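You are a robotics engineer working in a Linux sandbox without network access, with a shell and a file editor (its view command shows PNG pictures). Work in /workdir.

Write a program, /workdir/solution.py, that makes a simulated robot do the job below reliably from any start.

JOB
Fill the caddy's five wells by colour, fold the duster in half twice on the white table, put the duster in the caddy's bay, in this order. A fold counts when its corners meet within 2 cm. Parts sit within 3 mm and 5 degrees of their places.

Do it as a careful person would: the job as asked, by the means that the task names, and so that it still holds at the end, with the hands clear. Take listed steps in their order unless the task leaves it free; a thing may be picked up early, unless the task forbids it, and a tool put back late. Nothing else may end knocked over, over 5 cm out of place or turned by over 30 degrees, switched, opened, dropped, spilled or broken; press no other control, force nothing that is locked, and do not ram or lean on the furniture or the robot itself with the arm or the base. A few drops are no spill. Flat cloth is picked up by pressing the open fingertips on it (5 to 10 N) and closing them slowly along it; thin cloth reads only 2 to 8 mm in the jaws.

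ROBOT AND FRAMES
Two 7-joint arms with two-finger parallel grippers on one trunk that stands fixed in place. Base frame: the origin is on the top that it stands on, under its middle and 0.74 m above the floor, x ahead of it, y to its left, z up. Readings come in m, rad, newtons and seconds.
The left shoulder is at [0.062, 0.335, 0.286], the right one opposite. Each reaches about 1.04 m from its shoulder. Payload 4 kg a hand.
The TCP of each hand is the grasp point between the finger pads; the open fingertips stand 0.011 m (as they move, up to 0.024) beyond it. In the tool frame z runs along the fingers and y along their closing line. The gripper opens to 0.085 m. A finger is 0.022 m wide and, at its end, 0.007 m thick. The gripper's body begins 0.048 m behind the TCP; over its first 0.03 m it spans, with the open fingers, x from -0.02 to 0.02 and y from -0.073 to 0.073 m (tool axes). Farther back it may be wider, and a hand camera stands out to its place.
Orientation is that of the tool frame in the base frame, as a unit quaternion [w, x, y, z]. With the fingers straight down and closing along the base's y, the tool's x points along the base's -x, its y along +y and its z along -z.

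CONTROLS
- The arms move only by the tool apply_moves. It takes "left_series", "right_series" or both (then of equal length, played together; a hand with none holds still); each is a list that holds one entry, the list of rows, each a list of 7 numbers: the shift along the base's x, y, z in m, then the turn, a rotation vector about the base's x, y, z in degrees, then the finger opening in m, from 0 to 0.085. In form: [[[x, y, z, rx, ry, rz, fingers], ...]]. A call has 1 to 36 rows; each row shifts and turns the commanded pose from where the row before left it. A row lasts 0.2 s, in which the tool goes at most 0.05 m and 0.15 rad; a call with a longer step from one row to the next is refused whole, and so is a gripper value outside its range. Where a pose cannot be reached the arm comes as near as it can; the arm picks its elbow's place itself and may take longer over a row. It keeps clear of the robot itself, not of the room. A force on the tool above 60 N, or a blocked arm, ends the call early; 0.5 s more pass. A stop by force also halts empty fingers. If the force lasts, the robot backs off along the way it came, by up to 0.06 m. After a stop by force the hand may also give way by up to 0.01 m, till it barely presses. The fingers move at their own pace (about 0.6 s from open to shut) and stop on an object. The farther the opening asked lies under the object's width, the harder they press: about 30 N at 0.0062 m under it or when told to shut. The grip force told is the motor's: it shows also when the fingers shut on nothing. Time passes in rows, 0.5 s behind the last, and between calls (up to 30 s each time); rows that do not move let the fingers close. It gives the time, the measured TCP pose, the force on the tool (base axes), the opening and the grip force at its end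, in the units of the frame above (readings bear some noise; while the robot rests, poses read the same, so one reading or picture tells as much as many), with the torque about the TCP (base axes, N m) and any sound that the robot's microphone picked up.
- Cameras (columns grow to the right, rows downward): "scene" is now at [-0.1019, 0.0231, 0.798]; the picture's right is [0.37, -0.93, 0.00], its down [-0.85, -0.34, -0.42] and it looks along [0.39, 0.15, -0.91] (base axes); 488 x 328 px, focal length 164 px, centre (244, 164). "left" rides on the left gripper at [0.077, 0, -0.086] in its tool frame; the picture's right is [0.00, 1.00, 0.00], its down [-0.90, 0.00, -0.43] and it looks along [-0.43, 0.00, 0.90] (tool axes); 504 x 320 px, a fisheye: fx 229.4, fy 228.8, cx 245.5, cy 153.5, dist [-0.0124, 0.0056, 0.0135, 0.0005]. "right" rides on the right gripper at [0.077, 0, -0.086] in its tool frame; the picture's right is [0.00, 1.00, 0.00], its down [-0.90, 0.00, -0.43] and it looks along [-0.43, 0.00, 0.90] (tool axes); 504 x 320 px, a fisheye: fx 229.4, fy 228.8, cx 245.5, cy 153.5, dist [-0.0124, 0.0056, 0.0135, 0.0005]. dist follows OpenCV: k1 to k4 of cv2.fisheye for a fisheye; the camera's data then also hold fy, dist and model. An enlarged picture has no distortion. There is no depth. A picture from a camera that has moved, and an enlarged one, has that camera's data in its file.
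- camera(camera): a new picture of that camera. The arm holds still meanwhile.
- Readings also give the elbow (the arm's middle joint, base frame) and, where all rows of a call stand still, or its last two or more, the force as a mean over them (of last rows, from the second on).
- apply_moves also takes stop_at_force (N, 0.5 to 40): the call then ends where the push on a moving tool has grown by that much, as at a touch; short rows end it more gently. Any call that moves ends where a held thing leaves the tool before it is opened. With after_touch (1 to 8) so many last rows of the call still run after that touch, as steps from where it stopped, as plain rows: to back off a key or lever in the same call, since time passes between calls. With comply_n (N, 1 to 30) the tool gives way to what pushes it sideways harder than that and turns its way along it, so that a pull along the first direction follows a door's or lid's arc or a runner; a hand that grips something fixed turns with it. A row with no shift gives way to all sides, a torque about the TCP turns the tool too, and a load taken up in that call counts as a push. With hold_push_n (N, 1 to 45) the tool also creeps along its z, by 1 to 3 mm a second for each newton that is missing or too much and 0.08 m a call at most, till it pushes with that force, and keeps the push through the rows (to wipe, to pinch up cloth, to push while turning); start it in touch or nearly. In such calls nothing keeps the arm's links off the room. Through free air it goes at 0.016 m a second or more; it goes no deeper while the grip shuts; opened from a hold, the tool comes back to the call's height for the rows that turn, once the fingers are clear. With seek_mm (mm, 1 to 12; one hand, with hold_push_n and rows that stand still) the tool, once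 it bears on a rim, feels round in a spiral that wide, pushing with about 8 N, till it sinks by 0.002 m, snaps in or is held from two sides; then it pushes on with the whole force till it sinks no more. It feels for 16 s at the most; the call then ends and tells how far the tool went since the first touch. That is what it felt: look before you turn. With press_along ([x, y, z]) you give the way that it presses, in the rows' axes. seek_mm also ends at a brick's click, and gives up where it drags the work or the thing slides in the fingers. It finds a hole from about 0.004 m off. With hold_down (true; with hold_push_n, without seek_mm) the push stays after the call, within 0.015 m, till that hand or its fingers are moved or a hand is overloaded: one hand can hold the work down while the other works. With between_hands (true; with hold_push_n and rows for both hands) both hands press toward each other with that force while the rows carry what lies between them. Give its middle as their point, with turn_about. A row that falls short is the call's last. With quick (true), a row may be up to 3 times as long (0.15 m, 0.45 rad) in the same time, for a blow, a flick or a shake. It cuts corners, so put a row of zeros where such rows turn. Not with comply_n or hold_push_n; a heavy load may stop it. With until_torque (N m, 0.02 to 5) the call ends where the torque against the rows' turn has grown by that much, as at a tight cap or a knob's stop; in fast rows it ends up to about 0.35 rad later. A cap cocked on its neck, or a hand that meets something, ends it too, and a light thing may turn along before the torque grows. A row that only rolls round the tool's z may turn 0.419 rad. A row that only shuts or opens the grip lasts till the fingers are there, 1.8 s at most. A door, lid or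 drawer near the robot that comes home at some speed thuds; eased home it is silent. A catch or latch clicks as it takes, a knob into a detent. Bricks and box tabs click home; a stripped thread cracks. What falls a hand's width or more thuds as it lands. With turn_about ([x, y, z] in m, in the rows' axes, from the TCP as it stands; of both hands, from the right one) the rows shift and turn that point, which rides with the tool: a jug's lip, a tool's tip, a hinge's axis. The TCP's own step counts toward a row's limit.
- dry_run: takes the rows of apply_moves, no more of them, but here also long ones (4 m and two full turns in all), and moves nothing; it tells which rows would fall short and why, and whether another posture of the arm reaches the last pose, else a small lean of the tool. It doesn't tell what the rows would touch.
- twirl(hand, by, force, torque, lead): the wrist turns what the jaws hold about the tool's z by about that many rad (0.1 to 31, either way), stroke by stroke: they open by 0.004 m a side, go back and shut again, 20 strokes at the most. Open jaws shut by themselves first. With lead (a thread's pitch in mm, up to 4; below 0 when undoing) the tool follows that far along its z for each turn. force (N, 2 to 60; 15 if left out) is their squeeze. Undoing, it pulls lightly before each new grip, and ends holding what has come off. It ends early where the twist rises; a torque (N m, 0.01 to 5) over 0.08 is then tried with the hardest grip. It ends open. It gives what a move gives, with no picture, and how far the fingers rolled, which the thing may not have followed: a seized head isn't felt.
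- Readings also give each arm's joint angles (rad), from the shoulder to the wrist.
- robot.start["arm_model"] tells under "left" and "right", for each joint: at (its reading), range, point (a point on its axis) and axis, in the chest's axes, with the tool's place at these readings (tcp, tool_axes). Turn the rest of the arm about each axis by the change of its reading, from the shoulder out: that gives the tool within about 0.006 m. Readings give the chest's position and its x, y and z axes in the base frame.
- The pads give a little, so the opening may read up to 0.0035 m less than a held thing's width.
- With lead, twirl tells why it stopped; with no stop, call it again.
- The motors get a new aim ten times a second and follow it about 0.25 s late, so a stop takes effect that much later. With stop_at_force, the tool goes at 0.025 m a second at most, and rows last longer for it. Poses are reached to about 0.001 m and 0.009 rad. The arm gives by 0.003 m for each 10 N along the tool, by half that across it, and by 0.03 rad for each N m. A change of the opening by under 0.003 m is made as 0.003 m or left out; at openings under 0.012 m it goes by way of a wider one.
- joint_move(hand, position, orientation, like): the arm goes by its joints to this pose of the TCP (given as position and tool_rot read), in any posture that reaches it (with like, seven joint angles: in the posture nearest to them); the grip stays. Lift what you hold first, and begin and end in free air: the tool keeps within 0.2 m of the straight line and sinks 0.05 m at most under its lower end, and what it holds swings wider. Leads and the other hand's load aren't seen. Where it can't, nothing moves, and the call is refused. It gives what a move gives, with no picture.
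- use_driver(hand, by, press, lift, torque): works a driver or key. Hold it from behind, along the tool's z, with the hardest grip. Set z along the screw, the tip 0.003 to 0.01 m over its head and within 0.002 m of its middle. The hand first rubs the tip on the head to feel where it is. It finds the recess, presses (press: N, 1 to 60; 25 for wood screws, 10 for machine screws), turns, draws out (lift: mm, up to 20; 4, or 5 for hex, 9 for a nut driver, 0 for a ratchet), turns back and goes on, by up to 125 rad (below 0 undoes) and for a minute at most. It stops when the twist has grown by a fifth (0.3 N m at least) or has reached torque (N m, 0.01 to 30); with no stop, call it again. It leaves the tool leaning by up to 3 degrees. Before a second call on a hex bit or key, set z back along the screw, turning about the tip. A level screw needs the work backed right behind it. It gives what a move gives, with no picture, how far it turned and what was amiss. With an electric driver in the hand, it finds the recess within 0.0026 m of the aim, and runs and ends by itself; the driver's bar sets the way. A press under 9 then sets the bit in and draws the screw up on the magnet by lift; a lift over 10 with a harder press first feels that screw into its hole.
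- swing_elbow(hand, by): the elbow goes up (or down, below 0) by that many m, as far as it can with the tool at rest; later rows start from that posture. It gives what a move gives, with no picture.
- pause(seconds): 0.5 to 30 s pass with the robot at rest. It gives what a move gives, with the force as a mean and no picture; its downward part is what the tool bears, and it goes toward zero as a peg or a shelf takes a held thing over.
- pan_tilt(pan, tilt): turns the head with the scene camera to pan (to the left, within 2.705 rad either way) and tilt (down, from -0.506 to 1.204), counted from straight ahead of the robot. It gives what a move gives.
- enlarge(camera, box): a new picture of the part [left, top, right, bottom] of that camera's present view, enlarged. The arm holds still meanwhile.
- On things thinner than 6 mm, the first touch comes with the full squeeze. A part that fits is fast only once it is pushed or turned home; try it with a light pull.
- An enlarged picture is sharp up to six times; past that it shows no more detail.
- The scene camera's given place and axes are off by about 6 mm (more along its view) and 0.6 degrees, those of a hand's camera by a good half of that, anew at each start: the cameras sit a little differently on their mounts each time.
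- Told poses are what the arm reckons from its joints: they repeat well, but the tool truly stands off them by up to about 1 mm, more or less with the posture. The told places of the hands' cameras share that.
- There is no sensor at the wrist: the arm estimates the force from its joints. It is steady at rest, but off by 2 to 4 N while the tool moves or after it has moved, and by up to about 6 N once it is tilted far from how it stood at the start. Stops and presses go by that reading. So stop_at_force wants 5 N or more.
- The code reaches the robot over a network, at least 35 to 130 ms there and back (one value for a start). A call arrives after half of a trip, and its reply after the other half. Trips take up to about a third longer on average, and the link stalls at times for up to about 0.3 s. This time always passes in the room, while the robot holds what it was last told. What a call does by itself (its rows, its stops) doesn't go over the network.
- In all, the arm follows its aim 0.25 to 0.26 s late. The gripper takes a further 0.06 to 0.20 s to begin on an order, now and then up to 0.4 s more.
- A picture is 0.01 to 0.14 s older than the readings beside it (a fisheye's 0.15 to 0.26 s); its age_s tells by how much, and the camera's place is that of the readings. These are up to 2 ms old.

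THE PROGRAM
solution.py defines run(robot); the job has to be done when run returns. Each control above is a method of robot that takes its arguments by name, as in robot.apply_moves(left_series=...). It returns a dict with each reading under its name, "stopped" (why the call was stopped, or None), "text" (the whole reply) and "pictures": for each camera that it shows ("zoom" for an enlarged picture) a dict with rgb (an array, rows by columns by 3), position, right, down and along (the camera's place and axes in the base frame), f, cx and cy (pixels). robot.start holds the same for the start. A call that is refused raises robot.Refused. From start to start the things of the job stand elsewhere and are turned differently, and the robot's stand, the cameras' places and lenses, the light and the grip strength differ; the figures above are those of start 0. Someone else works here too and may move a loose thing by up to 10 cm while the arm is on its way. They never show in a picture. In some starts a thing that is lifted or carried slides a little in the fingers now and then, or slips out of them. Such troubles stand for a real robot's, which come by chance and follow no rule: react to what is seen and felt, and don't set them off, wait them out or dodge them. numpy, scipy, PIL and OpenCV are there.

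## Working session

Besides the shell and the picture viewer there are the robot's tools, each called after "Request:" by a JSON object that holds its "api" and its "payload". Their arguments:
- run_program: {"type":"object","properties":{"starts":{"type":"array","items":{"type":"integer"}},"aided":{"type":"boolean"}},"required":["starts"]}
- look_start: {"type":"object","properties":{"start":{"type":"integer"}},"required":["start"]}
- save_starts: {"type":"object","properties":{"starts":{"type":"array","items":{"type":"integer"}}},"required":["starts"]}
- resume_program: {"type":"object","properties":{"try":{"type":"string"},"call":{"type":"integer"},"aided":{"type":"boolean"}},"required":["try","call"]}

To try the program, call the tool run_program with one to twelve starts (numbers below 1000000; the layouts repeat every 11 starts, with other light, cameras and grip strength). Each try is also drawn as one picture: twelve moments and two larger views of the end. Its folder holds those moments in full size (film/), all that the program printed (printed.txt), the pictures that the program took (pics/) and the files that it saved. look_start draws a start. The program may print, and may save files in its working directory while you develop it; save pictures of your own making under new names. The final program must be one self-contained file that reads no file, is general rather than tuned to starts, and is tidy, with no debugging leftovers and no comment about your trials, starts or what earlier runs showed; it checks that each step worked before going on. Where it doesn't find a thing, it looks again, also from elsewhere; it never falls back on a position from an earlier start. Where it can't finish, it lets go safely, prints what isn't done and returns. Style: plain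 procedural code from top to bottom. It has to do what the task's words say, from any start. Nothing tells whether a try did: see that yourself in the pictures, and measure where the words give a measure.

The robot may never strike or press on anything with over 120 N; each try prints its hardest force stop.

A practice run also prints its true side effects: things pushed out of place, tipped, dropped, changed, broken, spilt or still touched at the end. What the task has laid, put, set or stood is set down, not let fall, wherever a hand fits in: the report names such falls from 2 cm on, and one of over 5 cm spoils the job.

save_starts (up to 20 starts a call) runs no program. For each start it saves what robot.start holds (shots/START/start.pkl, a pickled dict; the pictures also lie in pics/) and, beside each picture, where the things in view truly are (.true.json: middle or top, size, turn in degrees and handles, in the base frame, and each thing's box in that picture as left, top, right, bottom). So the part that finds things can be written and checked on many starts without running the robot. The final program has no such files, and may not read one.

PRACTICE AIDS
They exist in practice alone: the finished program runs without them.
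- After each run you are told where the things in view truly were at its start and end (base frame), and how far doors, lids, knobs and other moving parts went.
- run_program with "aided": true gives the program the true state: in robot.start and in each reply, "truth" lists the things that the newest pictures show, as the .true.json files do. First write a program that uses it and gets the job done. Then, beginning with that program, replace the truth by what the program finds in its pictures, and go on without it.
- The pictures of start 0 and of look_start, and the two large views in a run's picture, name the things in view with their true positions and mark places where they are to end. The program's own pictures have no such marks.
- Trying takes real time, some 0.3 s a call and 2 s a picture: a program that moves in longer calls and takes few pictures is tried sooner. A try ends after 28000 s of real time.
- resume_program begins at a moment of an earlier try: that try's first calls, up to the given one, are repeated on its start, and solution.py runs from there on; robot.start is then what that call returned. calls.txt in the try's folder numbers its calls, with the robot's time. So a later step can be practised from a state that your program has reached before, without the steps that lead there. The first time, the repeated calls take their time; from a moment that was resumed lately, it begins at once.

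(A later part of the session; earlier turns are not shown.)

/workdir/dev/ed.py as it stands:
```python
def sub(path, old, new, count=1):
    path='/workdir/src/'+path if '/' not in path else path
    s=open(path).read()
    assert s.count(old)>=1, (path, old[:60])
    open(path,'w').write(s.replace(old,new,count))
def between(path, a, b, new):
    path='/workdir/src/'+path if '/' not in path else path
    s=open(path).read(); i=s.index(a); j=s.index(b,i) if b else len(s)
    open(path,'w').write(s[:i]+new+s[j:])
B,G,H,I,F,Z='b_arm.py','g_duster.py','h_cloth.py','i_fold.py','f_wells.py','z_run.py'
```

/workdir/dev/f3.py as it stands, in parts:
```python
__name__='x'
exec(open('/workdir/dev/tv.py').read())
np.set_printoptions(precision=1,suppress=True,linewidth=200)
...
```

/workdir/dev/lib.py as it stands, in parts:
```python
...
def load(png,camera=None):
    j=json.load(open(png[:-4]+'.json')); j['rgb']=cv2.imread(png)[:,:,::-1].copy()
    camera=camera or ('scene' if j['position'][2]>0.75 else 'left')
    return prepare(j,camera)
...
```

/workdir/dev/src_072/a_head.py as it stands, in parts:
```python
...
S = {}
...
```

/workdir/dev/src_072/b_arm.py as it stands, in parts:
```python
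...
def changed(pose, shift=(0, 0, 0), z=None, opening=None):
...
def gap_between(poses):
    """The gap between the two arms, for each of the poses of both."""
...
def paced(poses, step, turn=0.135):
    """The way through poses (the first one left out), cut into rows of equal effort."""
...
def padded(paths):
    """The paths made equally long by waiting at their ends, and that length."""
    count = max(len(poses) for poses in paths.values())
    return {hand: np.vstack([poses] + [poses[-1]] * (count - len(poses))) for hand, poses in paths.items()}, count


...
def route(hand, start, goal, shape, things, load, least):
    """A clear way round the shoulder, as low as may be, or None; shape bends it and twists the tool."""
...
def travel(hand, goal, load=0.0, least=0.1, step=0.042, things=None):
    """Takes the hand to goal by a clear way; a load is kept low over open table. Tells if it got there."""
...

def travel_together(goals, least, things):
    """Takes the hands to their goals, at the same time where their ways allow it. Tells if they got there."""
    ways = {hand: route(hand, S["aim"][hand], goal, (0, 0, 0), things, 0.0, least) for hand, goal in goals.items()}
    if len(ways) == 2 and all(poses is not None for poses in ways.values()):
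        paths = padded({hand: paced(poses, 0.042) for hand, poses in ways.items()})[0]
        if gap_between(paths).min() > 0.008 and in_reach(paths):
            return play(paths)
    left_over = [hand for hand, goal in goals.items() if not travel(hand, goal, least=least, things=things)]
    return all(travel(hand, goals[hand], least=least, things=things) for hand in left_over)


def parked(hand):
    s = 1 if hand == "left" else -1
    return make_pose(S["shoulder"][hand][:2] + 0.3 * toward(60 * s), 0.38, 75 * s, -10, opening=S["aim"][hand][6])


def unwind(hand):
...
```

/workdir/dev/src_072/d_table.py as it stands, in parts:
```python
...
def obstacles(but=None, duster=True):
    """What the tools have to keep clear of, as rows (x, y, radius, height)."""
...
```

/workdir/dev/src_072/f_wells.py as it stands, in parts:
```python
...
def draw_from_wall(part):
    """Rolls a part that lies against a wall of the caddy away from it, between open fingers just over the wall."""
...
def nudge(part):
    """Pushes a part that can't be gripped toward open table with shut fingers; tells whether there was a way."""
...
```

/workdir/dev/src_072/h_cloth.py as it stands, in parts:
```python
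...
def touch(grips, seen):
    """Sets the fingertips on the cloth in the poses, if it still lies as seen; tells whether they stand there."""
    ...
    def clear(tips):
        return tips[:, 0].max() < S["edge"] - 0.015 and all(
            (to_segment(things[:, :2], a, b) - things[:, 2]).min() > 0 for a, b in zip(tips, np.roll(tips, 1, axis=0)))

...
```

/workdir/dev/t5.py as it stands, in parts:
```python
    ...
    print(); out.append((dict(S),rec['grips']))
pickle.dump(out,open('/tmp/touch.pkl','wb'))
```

```bash
cd /workdir && cat src/f_wells.py
```

```text
# ---------------------------------------------------------------- filling the wells

# Leans of the tool at which a part can be stood on the table, and those that only let it be moved.
STANDING_LEANS = (35, 45, 20, 0, -20, -35, -55, -65, -75)
LYING_LEANS = (90, 75, 60, 105, 120, -90, -105, -120)
HOVER = 0.13  # at this height the fingertips pass over every part


def over_well(part, lean, z):
    """The pose over the part's well: the jaws close across the row, the wrist is on its empty end."""
    row = S["wells"]["blue"] - S["wells"]["purple"]
    return wound(S["near"], make_pose(S["wells"][part["colour"]], z, heading(row), lean, opening=0.0))


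def lean_for(part):
    """The least lean at which the arm gets down to the part's well with room to spare."""
    for lean in (12, 18, 24, 30, 35, 40):
        poses = [over_well(part, lean, z) for z in (part["grip"], 0.12)]
        if posture(S["near"], poses)[2].min() > 0.06:
            return lean
    raise Stuck(f"the {part['colour']} well is out of reach")


def tilt_toward(axis, yaw):
    return np.degrees(np.arctan2(axis[:2] @ toward(yaw), axis[2]))


def grip_pose(hand, part, foot, axis, yaw, lean):
    """The pose that grips the part; on a fallen one, the fingertips stay just off the ground."""
    place = foot + axis * part["grip"]
    if not upright(axis):
        tips = 0.0235 * np.cos(np.radians(lean)) + 0.011 * abs(np.sin(np.radians(lean)))
        place = place - 0.01 * axis + at(toward(yaw) * 0.01 * np.sin(np.radians(lean)), tips + 0.003 - part["radius"])
    opening = 2 * part["radius"] + (0.024 if upright(axis) else 0.016)
    return wound(hand, make_pose(place, place[2], yaw, lean, opening=opening))


def grips(hand, part, foot, axis, leans):
    """Poses that grip the part so that it is upright at one of the tool's leans, the clearest first."""
    outward = heading(foot[:2] - S["shoulder"][hand][:2])
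    yaws = outward + np.arange(-150, 151, 15) if upright(axis) else heading(axis) + np.array([0, 180])
    things = obstacles(but=part["colour"], duster=False)
    ways = []
    for yaw, (rank, lean) in itertools.product(yaws, enumerate(leans)):
        lean += tilt_toward(axis, yaw)
        if -58 < lean < 41:
            pose = grip_pose(hand, part, foot, axis, yaw, lean)
            path = np.array([changed(pose, (0, 0, dz)) for dz in (0, 0.04, 0.08, 0.11)])
            if posture(hand, path)[2].min() > 0.03:
                gap = min(gap_to_things(path, things), gap_to_robot(hand, path).min())
                turning = abs(pose[3] - S["aim"][hand][3]) + abs(wrap(yaw - outward)) + 25 * rank
                if gap > 0.002 and gap_to_table(path) > 0.008:
                    ways.append((min(gap, gap_to_things(path, S["heap"]) + 0.01, 0.03) - turning * 2e-5, pose))
    return [pose for _, pose in sorted(ways, key=lambda way: -way[0])]


def holds(hand, part):
    return -0.005 < width(hand) - 2 * part["radius"] < 0.003


def held_at(hand, pose=None):
    """Foot and axis of the part in the jaws, as the hand stands or would stand at pose."""
    pose = measured(hand) if pose is None else pose
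    return pose[:3] + axes_of(pose) @ S["held"][0], axes_of(pose) @ S["held"][1]


def look_closely(hand, part):
    """Measures the part anew from where the hand stands; tells how far it is off, or None if it's gone."""
    colour = part["colour"]
    foot, axis = S["loose"][colour]
    middle = foot + axis * middle_of(part)
    pic = look(hand, around(middle, 0.045 if upright(axis) else 0.06, 0, part["height"]))
    if upright(axis):
        score, foot, axis = find_part(pic, part, foot, 0.05)
    else:
        tilt = np.degrees(np.arccos(axis[2]))
        u, score = climb(lambda u: overlap(pic, part, *placed(part, at(u, middle[2]), u[2], tilt)),
                         [*middle[:2], heading(axis)], [0.003, 0.003, 4])
        foot, axis = placed(part, at(u, middle[2]), u[2], tilt)
    trace("close", colour, score, foot, axis)
    if score > 0.62:
        S["loose"][colour] = foot, axis
        return np.linalg.norm(foot + axis * middle_of(part) - middle)
    score, foot, axis = find_part(look(hand), part, middle, 0.25)
    trace("wide", colour, score, foot, axis)
    if score > 0.35:
        S["loose"][colour] = foot, axis
    else:
        S["ruled out"].append(middle[:2])
        del S["loose"][colour]
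    return None


def take(hand, part, poses):
    """Looks at the part from close by and grips it in one of the poses; tells whether the jaws hold it."""
    colour = part["colour"]
    was_upright = upright(S["loose"][colour][1])
    pose = next((pose for pose in poses[:4] if travel(hand, changed(pose, z=HOVER), least=HOVER)), None)
    if pose is None:
        return False
    rest()
    note_parts(look(hand), pose, 0.25, but=colour)
    off = look_closely(hand, part)
    if off is None or off > 0.025 or upright(S["loose"][colour][1]) != was_upright:
        return False
    foot, axis = S["loose"][colour]
    yaw = pose[3] if was_upright else pose[3] + wrap(2 * (heading(axis) - pose[3])) / 2
    pose = grip_pose(hand, part, foot, axis, yaw, pose[4])
    above = changed(pose, z=HOVER)
    if gap_to_things(np.linspace(above, pose, 5), obstacles(but=colour, duster=False)) < 0:
        return False
    S["aim"][hand] = measured(hand)
    down = move(hand, above, changed(pose, z=part["height"] + 0.03)) and move(hand, pose, pose, stop_at_force=12)
    rest()
    if down and was_upright:
        pic = look(hand, around(foot, 0.03, 0, part["height"]))
        xy, score = climb(lambda u: overlap(pic, part, at(u, foot[2]), UP), foot[:2], [0.002, 0.002])
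        trace("between", score, xy - foot[:2])
        down = score > 0.5 and np.linalg.norm(xy - foot[:2]) < 0.005
    if down:
        move(hand, changed(pose, opening=2 * part["radius"] + 0.004), changed(pose, opening=0.0))
        rest()
    trace("grip", down, width(hand), measured(hand)[:3] - pose[:3])
    if not (down and holds(hand, part)):
        grip(hand, pose[6])
        move(hand, changed(S["aim"][hand], z=above[2]))
        return False
    axes = measured_axes(hand)
    S["held"] = axes.T @ (foot - S["now"][hand + "_position"]) * [1, 0, 1], unit(axes.T @ axis * [1, 0, 1])
    del S["loose"][colour]
    S["ruled out"].clear()
    return True


def lowest_hang(part):
    """How far under the TCP the part's foot may slide before the jaws lose it."""
    return max(top for top, radius, _, _ in part["shape"] if radius > 850 * part["radius"]) / 1000 + 0.005


def lost(hand, part):
    """Tells whether the part has left the jaws, and if so looks where it has come to rest."""
    if holds(hand, part):
        return False
    trace("slipped", part["colour"], measured(hand))
    now = S["aim"][hand]
    move(hand, changed(now, opening=0.06), changed(now, z=max(now[2], 0.16), opening=0.06))
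    rest(1.5)
    note_parts(look(hand), now, 0.3)
    return True


def refit_held(hand, part):
    """Measures how the part has slid and turned in the jaws; tells whether it still sits well."""
    foot, axis = held_at(hand)
    now, axes = measured(hand), measured_axes(hand)
    pic = look(hand, np.concatenate([around(p, 0.03, p[2], p[2]) for p in (foot - 0.04 * axis, foot + part["height"] * axis)]))

    def moved(u):
        turn = Rotation.from_rotvec(axes[:, 1] * np.radians(u[1])).as_matrix()
        return now[:3] + turn @ (foot - axis * u[0] - now[:3]), turn @ axis

    def match(u):
        return overlap(pic, part, *moved(u)) - 0.002 * abs(u[1])

    slides = np.arange(0, 0.045, 0.005)
    u, score = climb(match, max(itertools.product(slides, range(-30, 31, 10)), key=match), [0.002, 3])
    v, straight = climb(lambda v: match([v[0], 0]), [max(slides, key=lambda slide: match([slide, 0]))], [0.002])
    trace("held", u, score, v, straight)
    if abs(u[1]) < 4 or score < straight + 0.08:
        u = [v[0], 0]
    foot, axis = moved(u)
    S["held"] = axes.T @ (foot - now[:3]), axes.T @ axis
    return u[1] == 0 and u[0] < 0.016


def carry(hand, part, goal):
    """Takes the part in the jaws to goal, low and slowly; tells whether it is still there."""
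    hang, now = lowest_hang(part), S["aim"][hand]
    move(hand, changed(now, z=max(now[2] + 0.02, hang + 0.012)), step=0.02)
    for _ in range(2):
        if not holds(hand, part) or travel(hand, goal, load=hang, least=hang + 0.012, step=0.025):
            break
        raise_elbow(hand)
    rest()
    if lost(hand, part):
        return False
    if np.abs(S["aim"][hand] - goal)[:3].max() > 0.02:
        raise Stuck(f"there is no clear way for the {part['name']}")
    return True


def draw_from_wall(part):
    """Rolls a part that lies against a wall of the caddy away from it, between open fingers just over the wall."""
    hand = S["near"]
    foot, axis = S["loose"][part["colour"]]
    middle, inward = foot + axis * middle_of(part), toward(heading(axis) + 90)
    inward = inward * np.sign(inward @ (bay_frame()[0] - middle[:2])) * (1 if ground(middle) else -1)
    for lean, turn in itertools.product((0, 15, -15, 30, -30), (0, 180)):
        pose = grip_pose(hand, part, foot, axis, heading(axis) + turn, lean)
        pose[2] += WELL_TOP - ground(middle) - 0.0015
        path = np.array([changed(pose, z=HOVER), pose, changed(pose, inward * 0.05)])
        if fits(hand, path, S["tall"]) and travel(hand, path[0], least=HOVER):
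            if move(hand, changed(pose, (0, 0, 0.02))) and move(hand, pose, stop_at_force=8):
                move(hand, path[2], step=0.004, stop_at_force=15)
            rest(1.0)
            move(hand, changed(S["aim"][hand], z=HOVER))
            return True
    return False


def nudge(part):
    """Pushes a part that can't be gripped toward open table with shut fingers; tells whether there was a way."""
    foot, axis = S["loose"][part["colour"]]
    middle, things = (foot + axis * middle_of(part))[:2], obstacles(but=part["colour"], duster=False)
    near = np.vstack([things[:, :3], robot_feet(), [[S["edge"], middle[1], 0.05]]])

    def room(way):
        return (np.linalg.norm(middle + 0.09 * way - near[:, :2], axis=1) - near[:, 2]).min()

    for way, hand, lean in itertools.product(sorted(CIRCLE, key=lambda way: -room(way))[:24], HANDS, (0, 20, 35)):
        behind = middle - way * (part["radius"] + 0.016 + abs(axis[:2] @ way) * part["height"] / 2)
        for yaw in heading(way) + np.array([180, 90, -90, 0]):
            pose = wound(hand, make_pose(behind + 0.024 * np.sin(np.radians(lean)) * toward(yaw), 0.03, yaw, lean, opening=0.0))
            path = np.array([changed(pose, z=HOVER), pose, changed(pose, 0.05 * way), changed(pose, 0.1 * way)])
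            if fits(hand, path, things, gap=0.002):
                park(other(hand))
                if travel(hand, path[0], least=HOVER):
                    trace("nudge", hand, path[1], way)
                    if move(hand, changed(pose, z=0.06)) and move(hand, pose, stop_at_force=8):
                        move(hand, path[3], step=0.004, stop_at_force=10)
                    move(hand, changed(S["aim"][hand], z=HOVER))
                    return True
    return False


def release(hand, part):
    grip(hand, 2 * part["radius"] + 0.014)
    move(hand, changed(S["aim"][hand], z=max(S["aim"][hand][2], part["height"] + 0.05)))


def free_spots(near):
    """Places on the open table, the roomiest and nearest first."""
    spots = np.array(list(itertools.product(np.arange(0.16, S["edge"] - 0.1, 0.04), np.arange(-0.24, 0.25, 0.04))))
    things = obstacles()
    room = (np.linalg.norm(spots[:, None] - things[:, :2], axis=2) - things[:, 2]).min(1)
    cost = np.linalg.norm(spots - near[:2], axis=1) - 5 * np.minimum(room, 0.08)
    return [spots[k] for k in np.argsort(cost) if room[k] > 0.035]


def choose_grip(part, foot, axis):
    """The hand and poses that bring the part furthest: to its well, else upright, else to another place."""
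    hands = (S["near"], other(S["near"]))
    options = [("well", hands[0], [lean_for(part)])] if upright(axis) else []
    options += [(aim, hand, leans) for aim, leans in (("stand", STANDING_LEANS), ("lay", LYING_LEANS)) for hand in hands]
    for aim, hand, leans in options:
        poses = grips(hand, part, foot, axis, leans)
        if poses:
            return aim, hand, poses
    return None, None, []


def set_aside(hand, part, stand):
    """Sets the part in the jaws down on the open table, upright or flat, where it is better to take."""
    now = measured(hand)
    tilt = tilt_toward(held_at(hand)[1], now[3])
    lean = now[4] - tilt + (0 if stand else 90 * np.sign(tilt))
    things = obstacles()
    options = itertools.product(free_spots(now), sorted(range(-150, 151, 30), key=abs))
    for spot, turn in sorted(options, key=lambda option: abs(lean * np.sin(np.radians(option[1]))) > 35):
        pose = wound(hand, make_pose(spot, 0, heading(spot - S["shoulder"][hand][:2]) + turn, lean, opening=0.0))
        foot, axis = held_at(hand, pose)
        pose[:3] += at(spot, 0 if stand else part["radius"]) - foot
        foot, axis = held_at(hand, pose)
        path = np.array([changed(pose, (0, 0, dz), opening=0.06) for dz in (0, 0.05, 0.1)])
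        next_leans = [lean_for(part)] if stand else STANDING_LEANS
        if fits(hand, path, things) and gap_to_table(path) > 0.008 and grips(S["near"], part, foot, axis, next_leans):
            break
    else:
        raise Stuck(f"there is no room to set the {part['name']} down")
    if carry(hand, part, changed(pose, z=max(pose[2] + 0.03, lowest_hang(part) + 0.015))):
        refit_held(hand, part)
        pose[4] -= np.clip(tilt_toward(held_at(hand)[1], pose[3]), -25, 25) if stand else 0
        foot, axis = held_at(hand, pose)
        pose[2] += (0 if stand else part["radius"]) - foot[2]
        foot, axis = held_at(hand, pose)
        move(hand, changed(pose, z=max(pose[2] + 0.012, S["aim"][hand][2])), changed(pose, (0, 0, 0.012)), step=0.02)
        move(hand, changed(pose, (0, 0, -0.01)), step=0.003, stop_at_force=6)
        release(hand, part)
        S["loose"][part["colour"]] = foot, axis


def match_in_well(pic, part, well, z=WELL_FLOOR):
    wall = part["radius"] * 1000 + 4.5
    sunk = dict(part, shape=((18, wall, wall, LABEL),) + tuple(row for row in part["shape"] if row[0] > 18))
    return overlap(pic, sunk, at(well, z), UP)


def seated(part):
    """Whether the near hand's camera shows the part standing on its well's floor."""
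    well = S["wells"][part["colour"]]
    pic = look(S["near"], around(well, 0.04, 0, part["height"] + 0.02))
    down, perched = (match_in_well(pic, part, well, z) for z in (WELL_FLOOR, WELL_FLOOR + 0.012))
    trace("seated", down, perched)
    return down > max(perched, 0.55) or down > max(perched + 0.12, 0.45)


def found_in_well(part):
    """Looks from the side whether a part that is missing stands in its well."""
    if not view(S["near"], at(S["wells"][part["colour"]], 0.03), 0.25, 35, (0, 30, -30, 60, -60)):
        return False
    refind_wells(look(S["near"]))
    return seated(part)


def follow_caddy(pic):
    """Measures anew where the filled caddy stands, by the parts in its wells; tells whether they showed."""
    wells = np.array([S["wells"][part["colour"]] for part in PARTS])
    middle = wells.mean(0)

    def moved(u):
        return middle + u[:2] + turned(wells - middle, u[2])

    def match(u):
        return np.mean(sorted(match_in_well(pic, part, well) for part, well in zip(PARTS, moved(u)))[2:])

    starts = [np.zeros(3)]
    if match(starts[0]) > 0.55:
        trace("caddy stays", match(starts[0]))
        return True
    for part, well in zip(PARTS, wells):
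        _, _, stats, centres = cv2.connectedComponentsWithStats((colour_map(pic, part["colour"]) > 0.5).astype(np.uint8))
        for index in 1 + np.argsort(-stats[1:, cv2.CC_STAT_AREA])[:2]:
            xy = on_level(pic, centres[index], middle_of(part))[:2]
            starts += [np.append(xy - middle - turned(well - middle, turn), turn) for turn in range(-30, 31, 5)]
    u, score = climb(match, max(starts, key=match), [0.003, 0.003, 1.5])
    trace("caddy", match(starts[0]), u, score)
    if score > 0.55:
        S["wells"] = {part["colour"]: well for part, well in zip(PARTS, moved(u))}
    return score > 0.55


def follow_well(part):
    """Measures the part's well from over it and moves the others with it; tells whether it was where expected."""
    hand, well = S["near"], S["wells"][part["colour"]]
    xy, score = find_well(look(hand, around(well, 0.035, 0, WELL_TOP)), part, well, 0.012)
    trace("well", score, xy, xy - well)
    if score > 0.25:
        S["wells"] = {colour: place + xy - well for colour, place in S["wells"].items()}
        return True
    move(hand, changed(S["aim"][hand], z=0.22), step=0.025)
    rest()
    refind_wells(look(hand))
    return False


def put_in_well(part):
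    """Carries the part in the jaws to its well and sets it in."""
    hand, colour = S["near"], part["colour"]
    lean = measured(hand)[4] - tilt_toward(held_at(hand)[1], measured(hand)[3])
    for _ in range(3):
        if not carry(hand, part, over_well(part, lean, lowest_hang(part) + WELL_TOP + 0.025)):
            return
        ready = follow_well(part)
        if ready:
            break
    if not (refit_held(hand, part) and ready):
        set_aside(hand, part, True)
        return
    well = S["wells"][colour]
    S["aim"][hand] = measured(hand)
    above = changed(S["aim"][hand], at(well, WELL_TOP + 0.012) - held_at(hand)[0])
    move(hand, above, above, step=0.02)
    if lost(hand, part):
        return
    for _ in range(3):
        off = well - held_at(hand)[0][:2]
        trace("above", off)
        if np.linalg.norm(off) < 0.0004:
            break
        move(hand, changed(S["aim"][hand], (*off * 0.8, -0.002)))
    move(hand, changed(S["aim"][hand], (0, 0, WELL_FLOOR - held_at(hand)[0][2])), step=0.003, stop_at_force=7)
    trace("down", held_at(hand)[0] - at(well, 0), S["now"]["stopped"], S["now"][hand + "_force"])
    for search in ({}, {"seek_mm": 4}):
        if held_at(hand)[0][2] > 0.014 and holds(hand, part):
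            play({hand: np.array([S["aim"][hand]] * 3)}, hold_push_n=8, press_along=[0, 0, -1], **search)
            trace("push", search, held_at(hand)[0] - at(well, 0), S["now"]["text"][-200:])
    if held_at(hand)[0][2] > 0.017 and holds(hand, part):
        set_aside(hand, part, True)
        return
    well = held_at(hand)[0][:2]
    release(hand, part)
    rest()
    S["wells"][colour] = well
    if seated(part):
        S["filled"].add(colour)
    else:
        S["loose"][colour] = placed(part, at(well, 0.04), 0, 30)


def fill_wells():
    for part in PARTS:
        colour = part["colour"]
        for attempt in range(14):
            if attempt and colour not in S["loose"] and found_in_well(part):
                S["filled"].add(colour)
                break
            if colour not in S["loose"]:
                survey([part])
            if colour not in S["loose"]:
                S["ruled out"].clear()
                continue
            if not upright(S["loose"][colour][1]) and not study_fallen(part):
                del S["loose"][colour]
                continue
            aim, hand, poses = choose_grip(part, *S["loose"][colour])
            trace("plan", colour, aim, hand)
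            if aim is None:
                if not (draw_from_wall(part) or nudge(part)):
                    raise Stuck(f"the {part['name']} can't be gripped where it is")
                continue
            park(other(hand))
            if take(hand, part, poses):
                if aim == "well":
                    put_in_well(part)
                else:
                    set_aside(hand, part, aim == "stand")
            if colour in S["filled"]:
                survey([])
                break
        else:
            raise Stuck(f"the {part['name']} did not get into its well")
```

```bash
cd /workdir && cat > /tmp/e1.py <<'EOF'
exec(open('/workdir/dev/ed.py').read())
sub(F,'np.linalg.norm(xy - foot[:2]) < 0.005','np.linalg.norm(xy - foot[:2]) < 0.009')
sub(F,'if not (draw_from_wall(part) or nudge(part)):','if not any(shift(part) for shift in ((nudge, draw_from_wall) if attempt % 3 == 2 else (draw_from_wall, nudge))):')
between(B,'def travel_together','def parked','''def travel_together(goals, least, things):
    """Takes the hands to their goals, at the same time where their ways allow it. Tells if they got there."""
    def way(hand, bend, wait):
        poses = route(hand, S["aim"][hand], goals[hand], (bend, bend, 0), things, 0.0, least)
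        return None if poses is None else np.vstack([S["aim"][hand]] * wait + [paced(poses, 0.042)])

    for waits in ((0, 0), (10, 0), (0, 10)) if len(goals) == 2 else ():
        for bends in sorted(itertools.product((0, -0.1, 0.1), repeat=2), key=lambda bends: np.abs(bends).sum()):
            ways = {hand: way(hand, bend, wait) for hand, bend, wait in zip(goals, bends, waits)}
            if all(poses is not None for poses in ways.values()) and gap_between(padded(ways)[0]).min() > 0.008 and in_reach(ways):
                return play(ways)
    left_over = [hand for hand, goal in goals.items() if not travel(hand, goal, least=least, things=things)]
    return all(travel(hand, goals[hand], least=least, things=things) for hand in left_over)


''')
EOF
python3 /tmp/e1.py; cat > dev/t6.py <<'EOF'
__name__='x'
exec(open('/workdir/dev/tv.py').read())
import time
def trace(*a): pass
def in_reach(p): return True
def play(paths,**k):
    for h,p in paths.items(): S['aim'][h]=p[-1]
    print({h:len(p) for h,p in paths.items()},end=' ')
    return True
for s,grips in pickle.load(open('/tmp/touch.pkl','rb')):
    S.clear(); S.update(s); t0=time.time()
    print(travel_together({h:changed(q,z=0.085) for h,q in grips.items()},0.1,obstacles(duster=False)),round(time.time()-t0,2))
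EOF
python3 dev/t6.py
```

```text
{'left': 27, 'right': 26} True 0.33
{'left': 38, 'right': 32} True 0.02
{'left': 27} False 0.52
{'left': 33, 'right': 25} True 0.14
{'left': 24} False 0.56
{'left': 30, 'right': 24} True 0.14
{'left': 20} False 0.54
{'left': 34, 'right': 27} True 0.15
{'left': 32, 'right': 27} True 0.14
{'left': 24, 'right': 23} True 0.03
{'left': 28, 'right': 27} True 0.14
{'left': 32, 'right': 24} True 0.14
{'left': 29, 'right': 24} True 0.15
{'left': 23, 'right': 23} True 0.03
{'left': 24, 'right': 25} True 0.09
{'left': 23, 'right': 22} True 0.05
{'left': 31, 'right': 26} True 0.22
{'left': 17, 'right': 23} True 0.03
{'left': 31, 'right': 27} True 0.14
{'left': 22} False 0.77
{'left': 24, 'right': 22} True 0.03
{'left': 22, 'right': 22} True 0.08
```

```bash
cd /workdir && cat dev/c5.py; cat dev/P.json; cat dev/tv.py; cat dev/tw.py; cat runs/073_start1/log.txt | grep -v shot | head -40
```

```text
def pairs():
    c = true_corners(); d = np.linalg.norm(c[:, None] - c, axis=2)
    return np.sort(d[np.triu_indices(4, 1)] * 1000).round().astype(int).tolist()
def close_on(grips, push, steps):
    shares = [1, 1, *np.linspace(1, 0.012 / max(p[6] for p in grips.values()), steps)[1:], 0]
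    play({hand: np.array([changed(S["aim"][hand], opening=pose[6] * share) for share in shares]) for hand, pose in grips.items()}, hold_push_n=push, press_along=[0, 0, -1])
    if any(S["aim"][hand][6] > 0 for hand in grips) or S["now"]["stopped"]:
        play({hand: np.array([changed(S["aim"][hand], opening=o) for o in (min(width(hand), 0.015), 0)]) for hand in grips}, hold_push_n=push, press_along=[0, 0, -1])
    rest()
def experiment():
    import json
    P = json.load(open("/workdir/dev/P.json")); trace(P)
    S["heap"] = np.zeros((0, 4))
    seen = see_duster(0.005); corners = neat(seen, toward(P["way"]), 1)
    back, front = (corners[0] + corners[1]) / 2, (corners[2] + corners[3]) / 2
    out, along = unit(back - front), unit(corners[1] - corners[0] + corners[2] - corners[3])
    for off, opening, push, steps in P["trials"]:
        choices = pinch_choices((back - 0.0095 * out + off * along, heading(along), opening), (front + 0.017 * out + off * along, heading(along), opening), leans=(8,))
        if not choices: trace("none"); continue
        grips = min(choices, key=effort); B = list(grips)[1]
        if not touch(grips, None): trace("no touch"); continue
        close_on(grips, push, steps); shot("pinched", B)
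        trace("RES", off, opening, push, steps, [round(width(h) * 1e4) for h in grips], pairs()[:4])
        wide = opening
        propped = {h: changed(S["aim"][h], opening=0.034) for h in grips if width(h) > P["strut"]}
        if propped:
            move_together({h: changed(p, z=0.032, opening=0.0) for h, p in propped.items()}, {h: changed(p, z=0.034) for h, p in propped.items()}, {h: changed(p, z=0.034) for h, p in propped.items()})
            for h in propped: move(h, changed(S["aim"][h], z=0.005), step=0.004, stop_at_force=5)
            close_on(propped, push, 5); shot("bite", B); wide = 0.085
            trace("RES bite", [round(width(h) * 1e4) for h in grips], pairs()[:4])
        move_together({h: changed(S["aim"][h], z=0.06) for h in grips}); rest(); shot("up", B)
        trace("RES up", [round(width(h) * 1e4) for h in grips], pairs()[:4])
        move_together({h: changed(S["aim"][h], z=0.032) for h in grips}, step=0.01)
        spread_fingers({h: np.zeros(2) for h in grips}, 0.085, 9)
        for h in grips: grip(h, 0.004)
        come_down({h: S["aim"][h] for h in grips})
        spread_fingers({h: np.zeros(2) for h in grips}, 0.085, 9)
        shot("after", B); trace("RES after", pairs()[:4])
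{"uncurl": 1, "way": 180, "folds": 1, "cap": 150, "strut": 0.0075, "trials": [[0, 0.085, 15, 12], [0.06, 0.05, 25, 12], [-0.06, 0.085, 25, 20], [0.03, 0.05, 15, 6], [-0.03, 0.085, 8, 12], [0.08, 0.085, 15, 12]]}exec(open('/workdir/dev/lib.py').read())
S['edge']=0.6
def draw(seen,t,cs,label,size=380):
    p=seen['pic']; mid=seen['places'][seen['patch']].mean(0)
    places=square(mid,0.22,0.44/size)
    im=np.dstack([from_above(p,p['balanced'][...,k],places,0.002) for k in range(3)]); im=(np.clip(im,0,1)*255).astype(np.uint8).copy()
    px=lambda q: tuple(int(round(v)) for v in ((np.asarray(q)[:2]-places[0,0])/(0.44/size))[::-1])
    for k,q in enumerate(t.get('own_corners',[])): cv2.circle(im,px(q),6,(0,140,0),1); cv2.putText(im,str(k),(px(q)[0]+6,px(q)[1]+12),0,0.4,(0,120,0),1)
    for c in cs or []:
        cv2.line(im,px(c['tip']),px(c['tip']+c['inward']*c['depth']),(0,0,255),1); cv2.putText(im,'%d'%(c['clear']*100),px(c['tip']-0.012*c['inward']),0,0.4,(0,0,255),1)
    cv2.putText(im,label,(3,14),0,0.45,(0,0,0),1)
    return im
if __name__=='__main__':
    ims=[]; d=sys.argv[2]
    for k in range(int(sys.argv[3]),int(sys.argv[4])+1):
        p,t=loadpk('/workdir/runs/%s/s%02d.pk'%(d,k))
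        spots=MAP[duster_patch(p,MAP,0.002)]
        if len(spots)<50: continue
        seen=map_duster(p,spots,0.002); cs=[c for c in find_corners(seen) if c['clear']>0.6]
        ims.append(draw(seen,t,cs,'%d %.2f'%(k,t.get('lies_open',0))))
    save('m',grid(ims,int(sys.argv[1])))
__name__='x'
exec(open('/workdir/dev/tv.py').read())
import re
ims=[]; size=310
for spec in sys.argv[2:]:
    d,ks=spec.split(':'); acts={}; k=0
    for l in open('/workdir/runs/%s/log.txt'%d):
        m=re.search(r'TRUE (\d+) ',l)
        if m: k=int(m[1]); acts[k]=[[],'']
        elif '] sites' in l: acts[k][0]=re.findall(r'\(\[(-?[\d.]+), (-?[\d.]+)\], (-?\d+)',l)
        elif 'pinched' in l: acts[k][1]+=' P'+','.join('%d'%round(float(x)*1e4) for x in re.findall(r', ([\d.]+)\)',l))
        elif '] plan' in l and k: acts[k][1]+=' to%d'%heading([float(x) for x in re.search(r'\[\s*(-?[\d.]+)\s+(-?[\d.]+)\s*\]',l[12:]).groups()])
        elif 'laid False' in l: acts[k][1]+=' X'
    for part in ks.split(','):
      a,b=(part.split('-')+[part])[:2] if '-' in part else (part,part)
      for k in range(int(a),int(b)+1):
        if not os.path.exists('/workdir/runs/%s/s%02d.pk'%(d,k)): continue
        p,t=loadpk('/workdir/runs/%s/s%02d.pk'%(d,k))
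        spots=MAP[duster_patch(p,MAP,0.002)]
        if len(spots)<50: continue
        seen=map_duster(p,spots,0.002); cs=[c for c in seen['corners'] if c['clear']>0.7]
        im=draw(seen,t,cs,'',size=size); mid=seen['places'][seen['patch']].mean(0)
        px=lambda q: tuple(int(round(v)) for v in ((np.asarray(q)[:2]-mid+0.22)/(0.44/size))[::-1])
        for x,y,c in acts.get(k,[[]])[0]:
            c0=np.array([float(x),float(y)]); w=toward(float(c))
            for s,col in ((1,(0,0,0)),(-1,(255,255,255))): cv2.line(im,px(c0+s*w*0.0245-0.011*left_of(w)),px(c0+s*w*0.0245+0.011*left_of(w)),col,3)
        cv2.putText(im,'%s %d %.2f%s'%(d[9:],k,t.get('lies_open',0),acts.get(k,[0,''])[1]),(3,14),0,0.5,(0,255,255),1); ims.append(im)
save('m',grid(ims,int(sys.argv[1])))
[410 675s] restored /workdir/runs/067_start1/at410.pkl
[410 675s] {'uncurl': 1, 'way': 180, 'folds': 1, 'cap': 150, 'strut': 0.0075, 'trials': [[0, 0.085, 15, 12], [0.06, 0.05, 25, 12], [-0.06, 0.085, 25, 20], [0.03, 0.05, 15, 6], [-0.03, 0.085, 8, 12], [0.08, 0.085, 15, 12]]}
[412 675s] TRUE 1 seen [[383, -148, 16], [382, 145, 24], [386, 160, 2], [382, -155, 1]] 0.51 dist [17, 27, 293, 301, 308, 315]
[412 675s] neat 1 [0.3101 0.154  0.312  0.1485] 0.502
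[422 705s] RES 0 0.085 15 12 [38, 38] [18, 33, 210, 221]
[425 707s] RES up [38, 38] [17, 34, 212, 222]
[436 729s] RES after [17, 28, 286, 296]
[444 745s] RES 0.06 0.05 25 12 [64, 61] [13, 29, 245, 255]
[447 747s] RES up [35, 48] [13, 29, 242, 249]
[458 792s] RES after [20, 27, 275, 288]
[458 792s] no touch
[466 803s] RES 0.03 0.05 15 6 [61, 70] [30, 38, 227, 245]
[469 805s] RES up [51, 67] [29, 39, 218, 235]
[480 827s] RES after [27, 29, 277, 294]
[488 840s] RES -0.03 0.085 8 12 [35, 45] [29, 32, 198, 221]
[491 842s] RES up [35, 38] [28, 31, 189, 210]
[502 864s] RES after [27, 28, 275, 290]
[510 878s] RES 0.08 0.085 15 12 [131, 70] [24, 29, 208, 224]
[515 889s] RES bite [67, 67] [23, 28, 208, 224]
[518 891s] RES up [64, 64] [29, 34, 210, 215]
[529 913s] RES after [18, 28, 220, 234]
[529 913s] END wall 497.1132 cpu 2.8067
```

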